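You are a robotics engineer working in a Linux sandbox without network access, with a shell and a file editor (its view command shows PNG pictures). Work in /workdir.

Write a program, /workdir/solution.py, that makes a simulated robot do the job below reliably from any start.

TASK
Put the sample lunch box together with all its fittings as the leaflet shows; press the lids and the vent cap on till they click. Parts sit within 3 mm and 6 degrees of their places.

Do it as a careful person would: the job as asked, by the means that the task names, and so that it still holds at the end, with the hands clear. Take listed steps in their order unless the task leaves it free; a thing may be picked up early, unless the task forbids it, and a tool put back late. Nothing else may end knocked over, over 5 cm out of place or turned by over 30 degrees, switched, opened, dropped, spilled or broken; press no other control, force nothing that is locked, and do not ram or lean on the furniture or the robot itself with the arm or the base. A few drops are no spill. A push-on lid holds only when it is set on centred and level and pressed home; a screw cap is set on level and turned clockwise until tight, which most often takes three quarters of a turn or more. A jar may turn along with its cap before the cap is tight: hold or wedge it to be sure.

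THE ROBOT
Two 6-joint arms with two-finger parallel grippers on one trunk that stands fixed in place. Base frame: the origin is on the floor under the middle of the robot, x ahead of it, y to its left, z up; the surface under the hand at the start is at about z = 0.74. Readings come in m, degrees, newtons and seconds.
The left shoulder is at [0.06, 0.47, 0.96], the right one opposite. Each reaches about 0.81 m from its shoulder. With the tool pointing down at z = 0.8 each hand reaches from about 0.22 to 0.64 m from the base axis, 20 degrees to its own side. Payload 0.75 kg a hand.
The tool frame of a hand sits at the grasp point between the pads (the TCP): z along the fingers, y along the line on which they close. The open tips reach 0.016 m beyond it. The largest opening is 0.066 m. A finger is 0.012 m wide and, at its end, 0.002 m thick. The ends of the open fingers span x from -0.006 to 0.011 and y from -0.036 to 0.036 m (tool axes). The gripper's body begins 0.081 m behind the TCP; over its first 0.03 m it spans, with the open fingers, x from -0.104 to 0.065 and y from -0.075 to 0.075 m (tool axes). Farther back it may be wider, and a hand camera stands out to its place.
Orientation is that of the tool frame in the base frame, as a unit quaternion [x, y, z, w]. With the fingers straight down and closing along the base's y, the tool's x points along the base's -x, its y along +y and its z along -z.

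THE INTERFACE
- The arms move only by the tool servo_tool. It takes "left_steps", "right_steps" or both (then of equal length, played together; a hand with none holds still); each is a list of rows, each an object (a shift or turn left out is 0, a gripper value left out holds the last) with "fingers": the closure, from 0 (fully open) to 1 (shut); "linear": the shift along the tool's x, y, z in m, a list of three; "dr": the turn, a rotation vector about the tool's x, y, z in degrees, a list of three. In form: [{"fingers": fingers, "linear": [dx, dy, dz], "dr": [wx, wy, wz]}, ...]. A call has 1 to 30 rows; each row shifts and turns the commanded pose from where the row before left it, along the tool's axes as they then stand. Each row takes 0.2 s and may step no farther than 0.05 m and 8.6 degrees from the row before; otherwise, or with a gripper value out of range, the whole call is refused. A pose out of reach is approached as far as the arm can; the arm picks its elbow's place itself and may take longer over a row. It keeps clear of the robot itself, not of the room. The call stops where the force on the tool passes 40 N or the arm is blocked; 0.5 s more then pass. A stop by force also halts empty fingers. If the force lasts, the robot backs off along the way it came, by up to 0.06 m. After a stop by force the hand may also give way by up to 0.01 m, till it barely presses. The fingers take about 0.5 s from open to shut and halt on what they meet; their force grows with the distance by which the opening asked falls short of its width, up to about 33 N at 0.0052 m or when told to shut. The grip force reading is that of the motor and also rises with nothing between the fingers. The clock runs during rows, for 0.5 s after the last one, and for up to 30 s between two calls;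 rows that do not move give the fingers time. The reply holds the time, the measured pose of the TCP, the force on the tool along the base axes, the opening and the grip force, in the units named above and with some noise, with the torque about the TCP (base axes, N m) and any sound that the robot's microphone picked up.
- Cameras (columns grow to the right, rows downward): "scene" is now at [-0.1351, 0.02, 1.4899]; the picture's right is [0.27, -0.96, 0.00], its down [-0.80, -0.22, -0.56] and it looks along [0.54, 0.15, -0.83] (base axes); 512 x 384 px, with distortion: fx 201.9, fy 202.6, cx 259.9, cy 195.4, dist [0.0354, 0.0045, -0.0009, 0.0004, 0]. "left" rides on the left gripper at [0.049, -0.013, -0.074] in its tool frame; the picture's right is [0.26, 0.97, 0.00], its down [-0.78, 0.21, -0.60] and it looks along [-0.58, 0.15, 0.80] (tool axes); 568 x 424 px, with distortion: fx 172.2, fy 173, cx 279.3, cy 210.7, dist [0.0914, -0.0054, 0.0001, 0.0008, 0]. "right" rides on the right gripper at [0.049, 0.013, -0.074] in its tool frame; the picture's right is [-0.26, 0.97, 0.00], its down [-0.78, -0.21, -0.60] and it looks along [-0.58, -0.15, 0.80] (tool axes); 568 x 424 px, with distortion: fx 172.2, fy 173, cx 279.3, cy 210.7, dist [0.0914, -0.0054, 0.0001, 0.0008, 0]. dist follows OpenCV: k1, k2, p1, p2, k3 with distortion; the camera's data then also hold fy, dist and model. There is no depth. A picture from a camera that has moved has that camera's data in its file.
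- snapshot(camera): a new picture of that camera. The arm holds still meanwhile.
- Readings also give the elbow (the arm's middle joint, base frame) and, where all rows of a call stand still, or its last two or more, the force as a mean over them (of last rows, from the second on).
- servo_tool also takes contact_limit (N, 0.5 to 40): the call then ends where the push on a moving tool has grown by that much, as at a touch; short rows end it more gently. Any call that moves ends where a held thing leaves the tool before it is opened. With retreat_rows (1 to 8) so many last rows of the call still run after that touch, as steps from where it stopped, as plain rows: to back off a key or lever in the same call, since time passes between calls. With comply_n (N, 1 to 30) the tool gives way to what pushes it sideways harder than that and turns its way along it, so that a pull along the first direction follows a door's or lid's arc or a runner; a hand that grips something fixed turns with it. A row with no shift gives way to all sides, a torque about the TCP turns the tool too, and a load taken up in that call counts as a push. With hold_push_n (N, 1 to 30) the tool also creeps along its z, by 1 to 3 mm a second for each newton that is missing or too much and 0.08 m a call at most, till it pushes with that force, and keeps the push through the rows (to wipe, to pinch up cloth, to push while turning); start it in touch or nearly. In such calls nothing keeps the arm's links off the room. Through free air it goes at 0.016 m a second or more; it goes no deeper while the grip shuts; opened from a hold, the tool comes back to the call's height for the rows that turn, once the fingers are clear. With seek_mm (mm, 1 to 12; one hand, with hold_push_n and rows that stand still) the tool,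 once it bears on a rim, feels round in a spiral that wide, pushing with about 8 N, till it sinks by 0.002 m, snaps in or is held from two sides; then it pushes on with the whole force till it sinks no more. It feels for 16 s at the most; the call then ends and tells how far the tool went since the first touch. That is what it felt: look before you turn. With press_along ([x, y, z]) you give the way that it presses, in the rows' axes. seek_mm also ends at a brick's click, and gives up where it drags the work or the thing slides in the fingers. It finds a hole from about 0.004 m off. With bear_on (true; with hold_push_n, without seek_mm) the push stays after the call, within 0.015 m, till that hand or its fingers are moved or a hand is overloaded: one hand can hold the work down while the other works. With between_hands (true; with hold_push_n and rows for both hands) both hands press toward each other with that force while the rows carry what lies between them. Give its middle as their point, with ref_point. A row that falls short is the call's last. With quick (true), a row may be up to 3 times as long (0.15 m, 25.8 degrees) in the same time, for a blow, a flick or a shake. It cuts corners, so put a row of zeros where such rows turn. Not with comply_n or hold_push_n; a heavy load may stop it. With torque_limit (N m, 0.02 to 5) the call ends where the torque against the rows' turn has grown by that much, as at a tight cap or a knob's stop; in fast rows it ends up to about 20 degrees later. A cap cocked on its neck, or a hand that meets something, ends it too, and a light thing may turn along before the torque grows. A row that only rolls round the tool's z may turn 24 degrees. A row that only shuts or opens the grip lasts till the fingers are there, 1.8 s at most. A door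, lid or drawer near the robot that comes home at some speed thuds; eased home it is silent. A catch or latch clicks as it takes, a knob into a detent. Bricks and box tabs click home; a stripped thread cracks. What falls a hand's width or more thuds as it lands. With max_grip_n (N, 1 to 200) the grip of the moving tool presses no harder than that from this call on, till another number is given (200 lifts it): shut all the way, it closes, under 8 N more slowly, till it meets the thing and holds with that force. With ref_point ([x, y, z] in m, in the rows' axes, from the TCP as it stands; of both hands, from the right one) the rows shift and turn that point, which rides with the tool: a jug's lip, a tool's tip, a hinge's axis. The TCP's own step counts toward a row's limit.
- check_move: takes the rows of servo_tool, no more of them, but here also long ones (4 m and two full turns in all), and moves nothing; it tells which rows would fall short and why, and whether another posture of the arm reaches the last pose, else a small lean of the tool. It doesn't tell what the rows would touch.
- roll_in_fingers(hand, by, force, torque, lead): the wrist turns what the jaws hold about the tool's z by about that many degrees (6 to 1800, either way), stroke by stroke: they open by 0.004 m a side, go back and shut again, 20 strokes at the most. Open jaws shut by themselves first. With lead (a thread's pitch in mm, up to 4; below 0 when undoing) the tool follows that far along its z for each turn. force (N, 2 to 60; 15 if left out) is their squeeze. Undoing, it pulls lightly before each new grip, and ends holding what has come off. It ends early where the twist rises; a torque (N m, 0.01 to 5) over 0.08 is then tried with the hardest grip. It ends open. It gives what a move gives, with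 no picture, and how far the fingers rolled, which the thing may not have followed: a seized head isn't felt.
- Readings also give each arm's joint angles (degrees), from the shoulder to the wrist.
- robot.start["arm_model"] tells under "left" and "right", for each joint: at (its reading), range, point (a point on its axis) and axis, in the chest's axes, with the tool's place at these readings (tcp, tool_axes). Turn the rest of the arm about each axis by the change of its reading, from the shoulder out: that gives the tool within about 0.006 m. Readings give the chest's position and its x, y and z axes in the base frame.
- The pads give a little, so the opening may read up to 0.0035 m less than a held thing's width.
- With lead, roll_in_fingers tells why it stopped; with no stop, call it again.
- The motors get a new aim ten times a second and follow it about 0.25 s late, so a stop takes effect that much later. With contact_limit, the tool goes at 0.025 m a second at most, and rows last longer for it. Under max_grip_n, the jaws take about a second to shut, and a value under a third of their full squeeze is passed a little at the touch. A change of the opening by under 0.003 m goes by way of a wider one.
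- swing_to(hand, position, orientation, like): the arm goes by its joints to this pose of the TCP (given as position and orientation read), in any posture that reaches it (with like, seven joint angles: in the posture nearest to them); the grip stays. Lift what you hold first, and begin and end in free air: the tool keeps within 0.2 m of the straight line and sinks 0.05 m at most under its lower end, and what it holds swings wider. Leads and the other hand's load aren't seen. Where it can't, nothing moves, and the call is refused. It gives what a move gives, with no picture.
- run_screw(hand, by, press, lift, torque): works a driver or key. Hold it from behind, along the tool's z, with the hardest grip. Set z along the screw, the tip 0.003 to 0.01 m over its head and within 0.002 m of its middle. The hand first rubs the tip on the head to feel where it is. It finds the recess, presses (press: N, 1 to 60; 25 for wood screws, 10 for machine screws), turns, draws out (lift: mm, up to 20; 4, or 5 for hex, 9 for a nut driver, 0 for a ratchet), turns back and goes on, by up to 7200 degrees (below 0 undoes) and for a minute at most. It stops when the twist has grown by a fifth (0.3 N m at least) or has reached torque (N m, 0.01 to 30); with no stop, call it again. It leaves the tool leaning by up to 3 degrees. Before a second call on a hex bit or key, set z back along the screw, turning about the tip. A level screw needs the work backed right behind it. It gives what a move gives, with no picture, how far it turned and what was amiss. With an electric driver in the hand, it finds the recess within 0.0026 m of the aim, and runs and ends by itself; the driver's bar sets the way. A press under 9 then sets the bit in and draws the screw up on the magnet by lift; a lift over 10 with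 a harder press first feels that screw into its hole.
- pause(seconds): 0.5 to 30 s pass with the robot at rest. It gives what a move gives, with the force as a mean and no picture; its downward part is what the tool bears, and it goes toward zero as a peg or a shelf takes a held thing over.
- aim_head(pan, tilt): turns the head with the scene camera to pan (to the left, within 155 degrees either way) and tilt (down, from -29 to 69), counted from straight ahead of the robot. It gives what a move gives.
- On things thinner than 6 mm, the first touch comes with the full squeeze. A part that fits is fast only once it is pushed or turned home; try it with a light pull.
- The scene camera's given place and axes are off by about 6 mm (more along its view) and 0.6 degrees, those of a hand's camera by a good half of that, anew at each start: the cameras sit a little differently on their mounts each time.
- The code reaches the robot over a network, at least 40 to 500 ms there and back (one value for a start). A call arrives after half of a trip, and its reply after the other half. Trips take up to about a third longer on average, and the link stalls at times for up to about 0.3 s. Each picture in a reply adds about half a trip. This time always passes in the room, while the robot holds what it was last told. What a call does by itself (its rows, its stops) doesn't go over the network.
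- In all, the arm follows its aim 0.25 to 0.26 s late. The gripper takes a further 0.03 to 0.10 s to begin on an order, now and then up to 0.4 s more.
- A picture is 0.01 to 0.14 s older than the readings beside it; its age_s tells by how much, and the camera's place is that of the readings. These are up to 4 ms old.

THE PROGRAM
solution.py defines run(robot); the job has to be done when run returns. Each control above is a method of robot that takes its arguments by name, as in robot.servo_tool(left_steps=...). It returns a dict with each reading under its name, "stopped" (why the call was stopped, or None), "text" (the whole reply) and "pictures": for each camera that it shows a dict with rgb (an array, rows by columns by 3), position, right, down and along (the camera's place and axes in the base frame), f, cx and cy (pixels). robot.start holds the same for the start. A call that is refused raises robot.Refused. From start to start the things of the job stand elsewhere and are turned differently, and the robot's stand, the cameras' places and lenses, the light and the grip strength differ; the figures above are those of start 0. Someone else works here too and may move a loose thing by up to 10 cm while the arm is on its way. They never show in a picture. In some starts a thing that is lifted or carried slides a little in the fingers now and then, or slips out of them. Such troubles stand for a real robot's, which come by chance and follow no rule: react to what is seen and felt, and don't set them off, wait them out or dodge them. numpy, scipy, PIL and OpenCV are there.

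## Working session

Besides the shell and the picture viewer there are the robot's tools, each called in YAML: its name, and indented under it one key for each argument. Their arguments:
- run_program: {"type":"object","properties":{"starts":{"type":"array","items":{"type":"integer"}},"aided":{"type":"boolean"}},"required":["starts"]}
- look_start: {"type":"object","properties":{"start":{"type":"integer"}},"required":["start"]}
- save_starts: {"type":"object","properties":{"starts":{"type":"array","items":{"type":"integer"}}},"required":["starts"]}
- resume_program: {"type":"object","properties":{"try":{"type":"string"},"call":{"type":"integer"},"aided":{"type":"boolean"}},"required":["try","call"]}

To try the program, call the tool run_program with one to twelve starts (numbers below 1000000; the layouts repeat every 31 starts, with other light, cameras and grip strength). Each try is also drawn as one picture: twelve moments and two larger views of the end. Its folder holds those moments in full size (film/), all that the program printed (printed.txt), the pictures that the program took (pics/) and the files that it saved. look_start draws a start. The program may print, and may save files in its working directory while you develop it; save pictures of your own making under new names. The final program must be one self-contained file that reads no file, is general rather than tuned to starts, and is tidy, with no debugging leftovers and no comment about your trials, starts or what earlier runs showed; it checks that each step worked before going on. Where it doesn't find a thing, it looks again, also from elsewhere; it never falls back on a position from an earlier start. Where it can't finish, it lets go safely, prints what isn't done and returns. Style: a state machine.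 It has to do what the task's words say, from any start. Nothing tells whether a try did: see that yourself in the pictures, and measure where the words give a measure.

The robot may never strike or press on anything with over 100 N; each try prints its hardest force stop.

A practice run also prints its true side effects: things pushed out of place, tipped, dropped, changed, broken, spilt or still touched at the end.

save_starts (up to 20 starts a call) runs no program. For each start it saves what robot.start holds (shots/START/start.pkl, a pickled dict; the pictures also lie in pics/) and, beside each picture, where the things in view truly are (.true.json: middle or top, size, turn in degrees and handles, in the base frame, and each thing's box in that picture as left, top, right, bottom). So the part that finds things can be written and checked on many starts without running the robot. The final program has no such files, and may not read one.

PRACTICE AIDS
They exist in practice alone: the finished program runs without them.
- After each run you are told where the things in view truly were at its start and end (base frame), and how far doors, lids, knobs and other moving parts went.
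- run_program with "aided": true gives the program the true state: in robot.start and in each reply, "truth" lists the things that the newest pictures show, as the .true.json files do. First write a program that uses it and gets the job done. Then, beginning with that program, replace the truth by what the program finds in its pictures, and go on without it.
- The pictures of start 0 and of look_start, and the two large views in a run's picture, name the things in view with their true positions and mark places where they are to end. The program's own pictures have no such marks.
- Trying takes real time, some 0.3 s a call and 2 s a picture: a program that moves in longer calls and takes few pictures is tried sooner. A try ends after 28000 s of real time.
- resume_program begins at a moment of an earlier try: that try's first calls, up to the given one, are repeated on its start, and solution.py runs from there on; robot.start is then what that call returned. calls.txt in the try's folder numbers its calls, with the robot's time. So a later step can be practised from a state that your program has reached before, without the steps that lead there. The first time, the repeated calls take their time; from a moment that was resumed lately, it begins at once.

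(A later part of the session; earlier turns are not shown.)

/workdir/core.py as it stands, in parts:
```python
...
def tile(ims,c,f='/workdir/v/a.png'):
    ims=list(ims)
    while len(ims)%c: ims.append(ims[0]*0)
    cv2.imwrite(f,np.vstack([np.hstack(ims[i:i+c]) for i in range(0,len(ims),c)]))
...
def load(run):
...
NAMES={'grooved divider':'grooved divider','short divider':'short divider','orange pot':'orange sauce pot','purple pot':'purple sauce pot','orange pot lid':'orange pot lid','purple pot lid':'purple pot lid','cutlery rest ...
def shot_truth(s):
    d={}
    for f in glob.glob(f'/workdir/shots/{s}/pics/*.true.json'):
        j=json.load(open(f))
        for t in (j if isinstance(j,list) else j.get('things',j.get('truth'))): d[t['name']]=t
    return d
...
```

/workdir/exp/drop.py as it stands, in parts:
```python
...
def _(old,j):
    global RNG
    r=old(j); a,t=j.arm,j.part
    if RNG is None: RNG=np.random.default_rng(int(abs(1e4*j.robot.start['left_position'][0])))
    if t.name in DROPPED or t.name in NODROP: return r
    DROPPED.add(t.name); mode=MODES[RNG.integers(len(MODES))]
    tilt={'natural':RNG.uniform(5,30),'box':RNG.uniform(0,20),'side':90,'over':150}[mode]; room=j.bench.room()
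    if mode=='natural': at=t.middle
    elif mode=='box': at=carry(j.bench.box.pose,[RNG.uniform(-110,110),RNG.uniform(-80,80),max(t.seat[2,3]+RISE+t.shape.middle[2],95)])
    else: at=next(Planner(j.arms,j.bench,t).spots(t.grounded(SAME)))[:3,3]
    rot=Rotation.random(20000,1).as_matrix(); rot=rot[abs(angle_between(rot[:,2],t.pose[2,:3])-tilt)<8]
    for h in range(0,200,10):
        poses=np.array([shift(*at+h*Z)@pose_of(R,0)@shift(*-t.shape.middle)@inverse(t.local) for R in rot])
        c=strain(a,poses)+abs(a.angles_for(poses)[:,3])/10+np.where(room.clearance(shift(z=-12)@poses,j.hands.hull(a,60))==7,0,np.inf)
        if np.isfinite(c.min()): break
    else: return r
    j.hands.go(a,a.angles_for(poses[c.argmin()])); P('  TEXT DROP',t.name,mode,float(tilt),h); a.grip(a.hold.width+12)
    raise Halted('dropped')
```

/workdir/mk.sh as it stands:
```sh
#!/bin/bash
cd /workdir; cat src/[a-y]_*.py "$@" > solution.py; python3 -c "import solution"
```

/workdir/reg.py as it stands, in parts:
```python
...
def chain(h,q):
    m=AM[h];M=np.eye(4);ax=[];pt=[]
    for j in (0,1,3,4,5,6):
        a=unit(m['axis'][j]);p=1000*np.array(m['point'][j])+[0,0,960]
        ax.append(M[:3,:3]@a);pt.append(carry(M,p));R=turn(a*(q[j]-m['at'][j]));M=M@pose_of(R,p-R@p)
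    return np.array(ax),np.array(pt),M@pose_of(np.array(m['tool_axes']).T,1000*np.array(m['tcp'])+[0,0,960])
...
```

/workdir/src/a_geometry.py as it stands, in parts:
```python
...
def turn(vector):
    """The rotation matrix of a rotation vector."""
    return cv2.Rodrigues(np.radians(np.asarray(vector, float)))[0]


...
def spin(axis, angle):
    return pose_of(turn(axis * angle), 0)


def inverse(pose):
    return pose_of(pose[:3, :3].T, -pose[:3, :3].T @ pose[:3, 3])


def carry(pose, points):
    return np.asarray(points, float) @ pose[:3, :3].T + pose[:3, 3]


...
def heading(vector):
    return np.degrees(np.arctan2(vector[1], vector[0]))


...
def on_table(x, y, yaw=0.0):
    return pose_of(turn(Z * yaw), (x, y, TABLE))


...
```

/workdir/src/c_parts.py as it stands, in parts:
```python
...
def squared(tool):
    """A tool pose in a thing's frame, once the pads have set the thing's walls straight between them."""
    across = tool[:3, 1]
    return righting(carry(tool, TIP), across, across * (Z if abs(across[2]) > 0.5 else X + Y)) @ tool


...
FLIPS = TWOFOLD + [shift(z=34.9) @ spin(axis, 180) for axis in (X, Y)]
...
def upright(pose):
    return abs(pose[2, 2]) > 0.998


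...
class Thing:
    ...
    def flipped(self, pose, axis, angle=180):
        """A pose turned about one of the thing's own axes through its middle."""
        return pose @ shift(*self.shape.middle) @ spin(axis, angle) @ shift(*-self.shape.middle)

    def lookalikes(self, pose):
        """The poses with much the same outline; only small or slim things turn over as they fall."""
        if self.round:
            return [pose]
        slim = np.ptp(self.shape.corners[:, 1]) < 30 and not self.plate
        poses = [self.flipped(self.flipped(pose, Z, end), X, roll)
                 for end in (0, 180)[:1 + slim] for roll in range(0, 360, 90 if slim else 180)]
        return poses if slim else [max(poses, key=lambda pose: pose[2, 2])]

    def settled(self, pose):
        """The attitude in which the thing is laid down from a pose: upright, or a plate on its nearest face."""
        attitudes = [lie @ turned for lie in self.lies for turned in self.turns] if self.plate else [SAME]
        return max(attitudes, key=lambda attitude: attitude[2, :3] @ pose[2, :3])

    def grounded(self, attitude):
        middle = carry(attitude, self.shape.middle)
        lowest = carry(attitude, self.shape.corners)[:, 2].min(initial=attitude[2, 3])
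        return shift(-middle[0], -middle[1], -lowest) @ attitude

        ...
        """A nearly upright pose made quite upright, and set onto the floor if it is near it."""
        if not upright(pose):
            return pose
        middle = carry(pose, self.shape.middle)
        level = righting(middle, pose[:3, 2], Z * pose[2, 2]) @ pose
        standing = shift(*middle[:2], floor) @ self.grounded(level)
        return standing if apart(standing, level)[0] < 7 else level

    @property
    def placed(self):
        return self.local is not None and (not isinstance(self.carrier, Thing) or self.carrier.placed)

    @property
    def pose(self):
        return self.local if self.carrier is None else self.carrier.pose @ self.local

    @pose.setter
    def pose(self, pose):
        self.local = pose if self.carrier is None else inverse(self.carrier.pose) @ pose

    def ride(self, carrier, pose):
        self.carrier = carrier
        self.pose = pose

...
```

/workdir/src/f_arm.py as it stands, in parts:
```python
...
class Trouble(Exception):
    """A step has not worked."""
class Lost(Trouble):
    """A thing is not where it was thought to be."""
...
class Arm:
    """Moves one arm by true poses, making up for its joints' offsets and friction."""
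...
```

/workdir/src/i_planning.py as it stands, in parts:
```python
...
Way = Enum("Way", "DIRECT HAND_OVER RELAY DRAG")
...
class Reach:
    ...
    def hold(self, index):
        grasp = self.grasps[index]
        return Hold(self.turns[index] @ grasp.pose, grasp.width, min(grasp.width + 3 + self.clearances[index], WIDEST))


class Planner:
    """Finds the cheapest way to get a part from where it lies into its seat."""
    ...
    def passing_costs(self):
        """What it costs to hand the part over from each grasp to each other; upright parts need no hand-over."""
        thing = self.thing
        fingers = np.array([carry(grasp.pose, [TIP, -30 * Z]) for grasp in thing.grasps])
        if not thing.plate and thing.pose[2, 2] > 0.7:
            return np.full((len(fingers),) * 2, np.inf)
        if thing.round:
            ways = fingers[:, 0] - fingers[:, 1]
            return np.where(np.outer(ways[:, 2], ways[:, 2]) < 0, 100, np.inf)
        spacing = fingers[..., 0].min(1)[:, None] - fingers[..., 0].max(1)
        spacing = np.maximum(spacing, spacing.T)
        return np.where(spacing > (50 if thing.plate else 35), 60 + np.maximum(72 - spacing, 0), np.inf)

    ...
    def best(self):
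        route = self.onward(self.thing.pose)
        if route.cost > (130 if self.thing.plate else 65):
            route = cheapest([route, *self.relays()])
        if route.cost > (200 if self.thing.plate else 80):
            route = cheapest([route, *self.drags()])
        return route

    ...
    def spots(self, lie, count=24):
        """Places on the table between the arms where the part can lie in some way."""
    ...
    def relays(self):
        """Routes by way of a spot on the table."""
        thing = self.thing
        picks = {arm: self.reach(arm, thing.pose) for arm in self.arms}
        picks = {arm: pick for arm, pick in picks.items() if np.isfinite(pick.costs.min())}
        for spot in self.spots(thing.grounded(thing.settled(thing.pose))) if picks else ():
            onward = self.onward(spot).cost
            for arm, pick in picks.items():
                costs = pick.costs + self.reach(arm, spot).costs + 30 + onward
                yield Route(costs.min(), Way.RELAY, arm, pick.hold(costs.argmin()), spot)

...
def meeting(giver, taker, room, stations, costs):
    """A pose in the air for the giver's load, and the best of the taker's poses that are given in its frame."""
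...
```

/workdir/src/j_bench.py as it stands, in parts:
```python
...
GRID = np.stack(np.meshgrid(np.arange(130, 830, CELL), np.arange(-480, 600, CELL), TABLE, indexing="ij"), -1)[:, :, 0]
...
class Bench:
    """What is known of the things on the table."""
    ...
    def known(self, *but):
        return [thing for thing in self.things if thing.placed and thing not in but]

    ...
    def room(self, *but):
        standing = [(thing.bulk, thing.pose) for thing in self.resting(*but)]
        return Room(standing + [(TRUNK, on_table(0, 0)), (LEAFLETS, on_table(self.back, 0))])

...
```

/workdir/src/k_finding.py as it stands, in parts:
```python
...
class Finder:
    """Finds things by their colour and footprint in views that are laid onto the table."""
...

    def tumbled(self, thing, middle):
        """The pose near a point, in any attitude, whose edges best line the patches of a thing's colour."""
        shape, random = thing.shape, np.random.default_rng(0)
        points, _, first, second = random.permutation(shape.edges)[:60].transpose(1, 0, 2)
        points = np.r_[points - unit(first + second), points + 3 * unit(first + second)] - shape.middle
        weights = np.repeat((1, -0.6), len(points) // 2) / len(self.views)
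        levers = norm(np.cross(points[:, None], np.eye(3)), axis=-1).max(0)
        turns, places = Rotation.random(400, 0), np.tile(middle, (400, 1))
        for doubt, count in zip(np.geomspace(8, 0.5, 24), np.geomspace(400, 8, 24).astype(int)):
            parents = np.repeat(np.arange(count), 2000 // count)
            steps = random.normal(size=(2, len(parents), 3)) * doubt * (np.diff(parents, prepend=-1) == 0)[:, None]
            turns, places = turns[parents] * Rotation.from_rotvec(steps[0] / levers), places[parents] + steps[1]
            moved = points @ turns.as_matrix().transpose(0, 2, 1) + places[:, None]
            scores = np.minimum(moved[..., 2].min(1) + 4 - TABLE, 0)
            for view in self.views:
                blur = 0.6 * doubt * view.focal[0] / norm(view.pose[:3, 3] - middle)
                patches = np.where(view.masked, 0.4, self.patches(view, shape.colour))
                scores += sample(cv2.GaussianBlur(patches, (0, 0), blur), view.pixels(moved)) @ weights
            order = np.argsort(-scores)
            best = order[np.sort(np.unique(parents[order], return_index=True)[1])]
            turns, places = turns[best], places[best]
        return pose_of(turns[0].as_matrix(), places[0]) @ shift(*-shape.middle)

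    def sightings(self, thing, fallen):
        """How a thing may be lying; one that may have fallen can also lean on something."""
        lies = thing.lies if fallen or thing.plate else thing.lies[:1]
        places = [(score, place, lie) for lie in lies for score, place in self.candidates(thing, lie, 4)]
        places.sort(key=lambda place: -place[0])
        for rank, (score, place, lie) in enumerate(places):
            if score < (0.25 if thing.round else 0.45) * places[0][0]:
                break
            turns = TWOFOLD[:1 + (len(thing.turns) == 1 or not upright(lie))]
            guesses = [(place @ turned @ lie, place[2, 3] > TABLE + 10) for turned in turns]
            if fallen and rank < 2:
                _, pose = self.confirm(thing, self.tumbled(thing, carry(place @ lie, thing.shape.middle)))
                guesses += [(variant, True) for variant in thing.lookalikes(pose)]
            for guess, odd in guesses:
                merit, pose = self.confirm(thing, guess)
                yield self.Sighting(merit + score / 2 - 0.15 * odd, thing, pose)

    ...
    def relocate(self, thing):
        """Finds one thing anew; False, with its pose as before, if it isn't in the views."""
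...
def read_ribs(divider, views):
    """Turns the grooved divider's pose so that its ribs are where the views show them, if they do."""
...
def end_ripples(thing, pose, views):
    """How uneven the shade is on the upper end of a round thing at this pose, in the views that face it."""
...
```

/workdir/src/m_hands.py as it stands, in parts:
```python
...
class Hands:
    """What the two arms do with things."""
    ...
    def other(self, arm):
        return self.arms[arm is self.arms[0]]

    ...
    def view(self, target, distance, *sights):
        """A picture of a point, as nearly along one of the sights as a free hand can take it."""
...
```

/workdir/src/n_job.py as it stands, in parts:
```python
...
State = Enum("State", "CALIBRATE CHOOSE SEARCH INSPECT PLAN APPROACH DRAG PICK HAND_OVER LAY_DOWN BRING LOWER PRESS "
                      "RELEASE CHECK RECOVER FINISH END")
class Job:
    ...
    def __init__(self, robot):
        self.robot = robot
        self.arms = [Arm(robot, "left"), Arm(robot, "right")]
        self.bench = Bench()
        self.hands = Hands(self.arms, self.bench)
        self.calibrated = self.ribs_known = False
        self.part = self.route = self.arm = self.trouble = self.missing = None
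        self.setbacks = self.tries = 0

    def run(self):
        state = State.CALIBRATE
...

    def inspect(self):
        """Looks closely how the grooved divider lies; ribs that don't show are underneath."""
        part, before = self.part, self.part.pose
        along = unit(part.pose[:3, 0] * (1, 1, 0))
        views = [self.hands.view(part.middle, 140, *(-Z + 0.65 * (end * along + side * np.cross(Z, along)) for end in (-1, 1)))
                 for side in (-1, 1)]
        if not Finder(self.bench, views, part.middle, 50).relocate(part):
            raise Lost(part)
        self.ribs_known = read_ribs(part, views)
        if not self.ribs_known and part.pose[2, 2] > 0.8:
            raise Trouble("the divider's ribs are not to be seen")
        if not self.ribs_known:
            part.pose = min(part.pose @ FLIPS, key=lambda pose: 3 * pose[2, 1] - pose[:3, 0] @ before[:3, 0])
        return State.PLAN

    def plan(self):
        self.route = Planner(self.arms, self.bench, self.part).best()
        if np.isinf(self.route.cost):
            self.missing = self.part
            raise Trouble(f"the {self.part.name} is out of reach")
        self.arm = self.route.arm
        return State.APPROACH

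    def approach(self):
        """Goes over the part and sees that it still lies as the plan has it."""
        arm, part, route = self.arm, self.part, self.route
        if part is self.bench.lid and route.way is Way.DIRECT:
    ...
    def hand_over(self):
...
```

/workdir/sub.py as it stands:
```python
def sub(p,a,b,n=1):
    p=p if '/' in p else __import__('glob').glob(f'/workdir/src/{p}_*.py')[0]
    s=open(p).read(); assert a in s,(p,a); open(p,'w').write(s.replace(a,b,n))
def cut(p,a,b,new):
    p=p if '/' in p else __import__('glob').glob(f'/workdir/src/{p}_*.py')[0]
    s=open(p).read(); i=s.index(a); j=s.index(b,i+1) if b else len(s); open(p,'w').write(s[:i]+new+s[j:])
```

```bash
cd /workdir && cat > /tmp/e.py <<'EOF'
from sub import *
sub('k','''    def tumbled(self, thing, middle):
        """The pose near a point, in any attitude, whose edges best line the patches of a thing's colour."""
        shape, random = thing.shape, np.random.default_rng(0)
''','''    def tumbled(self, shape, guess):
        """The pose near a guess, in any attitude, in which a shape's edges best line the patches of its colour."""
        middle, random = carry(guess, shape.middle), np.random.default_rng(0)
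''')
sub('k','''        turns, places = Rotation.random(400, 0), np.tile(middle, (400, 1))
''','''        turns = Rotation.from_matrix(guess[:3, :3]) * Rotation.from_rotvec(random.normal(0, 25, (400, 3)) / levers)
        places = np.tile(middle, (400, 1))
''')
sub('k','self.tumbled(thing, carry(place @ lie, thing.shape.middle))','self.tumbled(thing.shape, place @ lie)')
open('src/k_finding.py','a').write('''

def read_mouth(thing, views):
    """Turns a round thing's pose so that its open end is where the views show a hollow."""
    ends = thing.pose, thing.flipped(thing.pose, X)
    hollowness = [sum(np.tanh((ripple - 0.09) / 0.04) for ripple in end_ripples(thing, end, views)) for end in ends]
    thing.pose = ends[np.argmin(hollowness) if thing.snaps else np.argmax(hollowness)]
''')
sub('n','''        self.missing = None
        return State.CHOOSE

    def finders''','''        self.missing = None
        return State.INSPECT if thing is self.part and (thing.round or not upright(thing.pose)) else State.CHOOSE

    def finders''')
cut('n','    def inspect(self):','    def plan(self):','''    def inspect(self):
        """Looks closely which way up a part lies."""
        part, before = self.part, self.part.pose
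        along = turn(Z * heading(np.cross(Z, before[:3, 2]) if part.round else before[:3, 0])) @ X
        views = [self.hands.view(part.middle, 140, *(-Z + 0.65 * (end * along + side * np.cross(Z, along)) for end in (-1, 1)))
                 for side in (-1, 1)]
        if not part.plate:
            views.append(self.hands.view(part.middle, 140, -Z))
        if not Finder(self.bench, views, part.middle, 50).relocate(part):
            raise Lost(part)
        if part.round:
            read_mouth(part, views)
        if part is self.bench.grooved:
            self.find_ribs(views, before)
        return State.PLAN

    def find_ribs(self, views, before):
        """Ribs that don't show on the grooved divider are underneath."""
        part = self.part
        self.ribs_known = read_ribs(part, views)
        if not self.ribs_known and part.pose[2, 2] > 0.8:
            raise Trouble("the divider's ribs are not to be seen")
        if not self.ribs_known:
            part.pose = min(part.pose @ FLIPS, key=lambda pose: 3 * pose[2, 1] - pose[:3, 0] @ before[:3, 0])

''')
sub('i','''        for spot in self.spots(thing.grounded(thing.settled(thing.pose))) if picks else ():
''','''        lies = thing.lies if thing.toppled else [thing.grounded(thing.settled(thing.pose))]
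        for spot in itertools.chain(*map(self.spots, lies)) if picks else ():
''')
sub('i','if not thing.plate and thing.pose[2, 2] > 0.7:','if not (thing.plate or thing.toppled):')
sub('c','''    @property
    def goal(self):''','''    @property
    def toppled(self):
        return not self.plate and self.pose[2, 2] < 0.7

    @property
    def goal(self):''')
EOF
PYTHONPATH=. python3 /tmp/e.py; cat > tp.py <<'EOF'
# tp.py: offline planning of toppled parts
from core import *
import multiprocessing as mp
def one(s):
    st=pickle.load(open(f'shots/{s}/start.pkl','rb')); r=types.SimpleNamespace(start=st); arms=[Arm(r,'left'),Arm(r,'right')]; T=shot_truth(s); B=Bench(); H=Hands(arms,B); t0=time.time(); rng=np.random.default_rng(s)
    def TT(n): t=T[NAMES.get(n,n)]; return on_table(1000*t['centre'][0],1000*t['centre'][1],t['yaw'])
    for t in B.things:
        if t is B.rack: t.pose=on_table(*TT('two numeral')[:2,3]+(80,-28)) if 'two numeral' in T else None
        elif NAMES[t.name] in T: t.pose=TT(t.name)
    B.back=max(carry(t.pose,t.shape.corners)[:,0].max() for t in B.known())+15; B.bare=(GRID[...,0]>B.box.pose[0,3]-205)&(abs(GRID[...,1]-50)<330)
    o=f'{s}: '
    for p in B.parts:
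        if p.placed and p.base.placed and p.name in('orange pot','orange pot lid','spoon','vent cap'):
          home=p.middle
          for ang in (90,180):
            p.ride(None,on_table(*home[:2],rng.uniform(0,360))@p.grounded(spin(X,ang))); o+=f'| {p.name[-4:]}{ang} '
            for k in range(4):
                r=Planner(arms,B,p).best(); o+=f'{r.way and r.way.name[:2]}{r.cost:.0f} '
                if r.spot is None: break
                p.pose=r.spot
            if r.way==Way.HAND_OVER:
                a=r.arm; a.load=p; p.carrier=a; a.opening=r.hold.width; a.hold=r.hold; p.local=inverse(squared(r.hold.pose))
                def meet(g,st,c): meeting(g,H.other(g),B.room(),st,c); raise KeyError
                H.meet=meet
                try: H.hand_over(a)
                except KeyError: pass
                except Trouble: o+='NOMEET '
                a.load=None
        p.ride(p.base,p.goal) if p.base.placed else None
    return o+'%.0fs'%(time.time()-t0)
cv2.setNumThreads(1)
with mp.Pool(2) as p:
    for o in p.imap(one,list(map(int,sys.argv[1:])) or range(31)): print(o)
EOF
export OMP_NUM_THREADS=1; python3 tp.py 1 2 3 4 5 6 7 8 9 10; N='rest|divider' python3 fd.py 024 023_start14
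```

```text
1: |  pot90 RE48 DI7 |  pot180 RE72 DI36 |  lid90 RE55 DI14 |  lid180 HA114 | poon90 HA105 | poon180 HA126 |  cap90 DI16 |  cap180 RE44 DI5 86s
2: |  pot90 RE55 DI14 |  pot180 HA118 |  lid90 RE73 DI14 |  lid180 HA114 | poon90 HA101 | poon180 HA101 |  cap90 DI11 |  cap180 RE50 DI12 72s
3: |  pot90 RE43 DI6 |  pot180 RE63 DI29 |  lid90 HA119 |  lid180 HA114 | poon90 HA101 | poon180 HA101 |  cap90 RE52 DI6 |  cap180 RE51 DI12 60s
4: |  pot90 RE69 DI31 |  pot180 HA131 |  lid90 HA138 |  lid180 HA121 | poon90 HA103 | poon180 DIinf |  cap90 DI11 |  cap180 RE41 DI5 41s
5: |  pot90 RE70 DI12 |  pot180 HA120 |  lid90 DR183 DR220 DR209 DR208 |  lid180 DR177 DR177 DR177 DR177 | poon90 HA102 | poon180 HA102 |  cap90 DI42 |  cap180 RE46 DI9 118s
6: |  pot90 RE52 DI11 |  pot180 RE84 DI43 |  lid90 HA118 |  lid180 HA117 | poon90 HA101 | poon180 HA101 |  cap90 RE67 DI7 |  cap180 RE66 DI11 64s
7: |  pot90 DI60 |  pot180 RE73 DI35 |  lid90 RE49 DI15 |  lid180 HA129 | poon90 HA101 | poon180 HA101 |  cap90 DI14 |  cap180 RE54 DI13 48s
8: |  pot90 RE92 DI34 |  pot180 RE79 DI42 |  lid90 RE58 DI14 |  lid180 HA120 | poon90 HA101 | poon180 HA101 |  cap90 DI9 |  cap180 RE63 DI18 51s
9: |  pot90 RE55 DI14 |  pot180 RE59 DI25 |  lid90 RE61 DI15 |  lid180 HA114 | poon90 HA126 | poon180 HA103 |  cap90 DI12 |  cap180 RE44 DI8 51s
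10: |  pot90 RE68 DI24 |  pot180 RE67 DI24 |  lid90 HA126 |  lid180 HA118 | poon90 HA101 | poon180 HA102 |  cap90 DI11 |  cap180 RE52 DI12 49s
2422 #197 cutlery rest t6 [130 154 94 142] tilt 5 e[ 6.4 2.5 -0.4] 6s
2426 #151 cutlery rest t0 [155 121 105 104] tilt 0 e[-0.3 -1.9 1.4] 6s
2427 #165 cutlery rest t21 [80 90 68 69] tilt 55 e[19. -0.4 -4.9] 5s
2430 #158 cutlery rest t6 [ 96 109 95 104] tilt 65 e[ 5.4 -9.2 6. ] 6s
2314 #24 grooved divider t90 [157 159 149 165] tilt 85 e[-5.2 0.2 -3.4] 10s
2314 #30 grooved divider t90 [162 164 153 170] tilt 85 e[-5. -0. -3.5] 8s
```

```bash
cd /workdir && cat > /tmp/e.py <<'EOF'
from sub import *
cut('c','    def lookalikes(self, pose):','    def settled','''    def lookalikes(self, pose):
        """The poses that a rough one may stand for: a slim thing can have any face up, a broad one doesn't roll."""
        if self.round or self.plate:
            return [pose]
        if np.ptp(self.shape.corners[:, 1]) > 30:
            return [self.flipped(pose, X, -heading(pose[2, 2:0:-1]))]
        return [self.flipped(self.flipped(pose, Z, end), X, roll) for end in (0, 180) for roll in range(0, 360, 90)]

''')
sub('exp/drop.py',"mode=MODES[RNG.integers(len(MODES))]","mode=MODES[RNG.integers(2 if t.name=='cutlery rest' else len(MODES))]")
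sub('exp/drop.py',"'over':150}","'over':135}")
EOF
PYTHONPATH=. python3 /tmp/e.py; export OMP_NUM_THREADS=1; N='rest|box' python3 fd.py 024;  ./mk.sh exp/common.py exp/log.py
```

```text
2422 #197 cutlery rest t6 [130 154 94 142] tilt 5 e[ 6.4 2.5 -0.4] 5s
2422 #437 box lid t0 [129 114 59 37] tilt 0 e[6.3 1.6 1.4] 5s
2426 #151 cutlery rest t0 [155 90 105 64] tilt 0 e[-0.3 -1.9 1.4] 6s
2427 #165 cutlery rest t21 [80 99 68 58] tilt 18 e[ 6.6 1.8 -6.8] 5s
2430 #158 cutlery rest t6 [ 96 128 95 125] tilt 7 e[-0.3 -0.7 0.5] 7s
2430 #326 box lid t0 [129 114 60 45] tilt 0 e[ 0.7 -4.9 0.5] 5s
```

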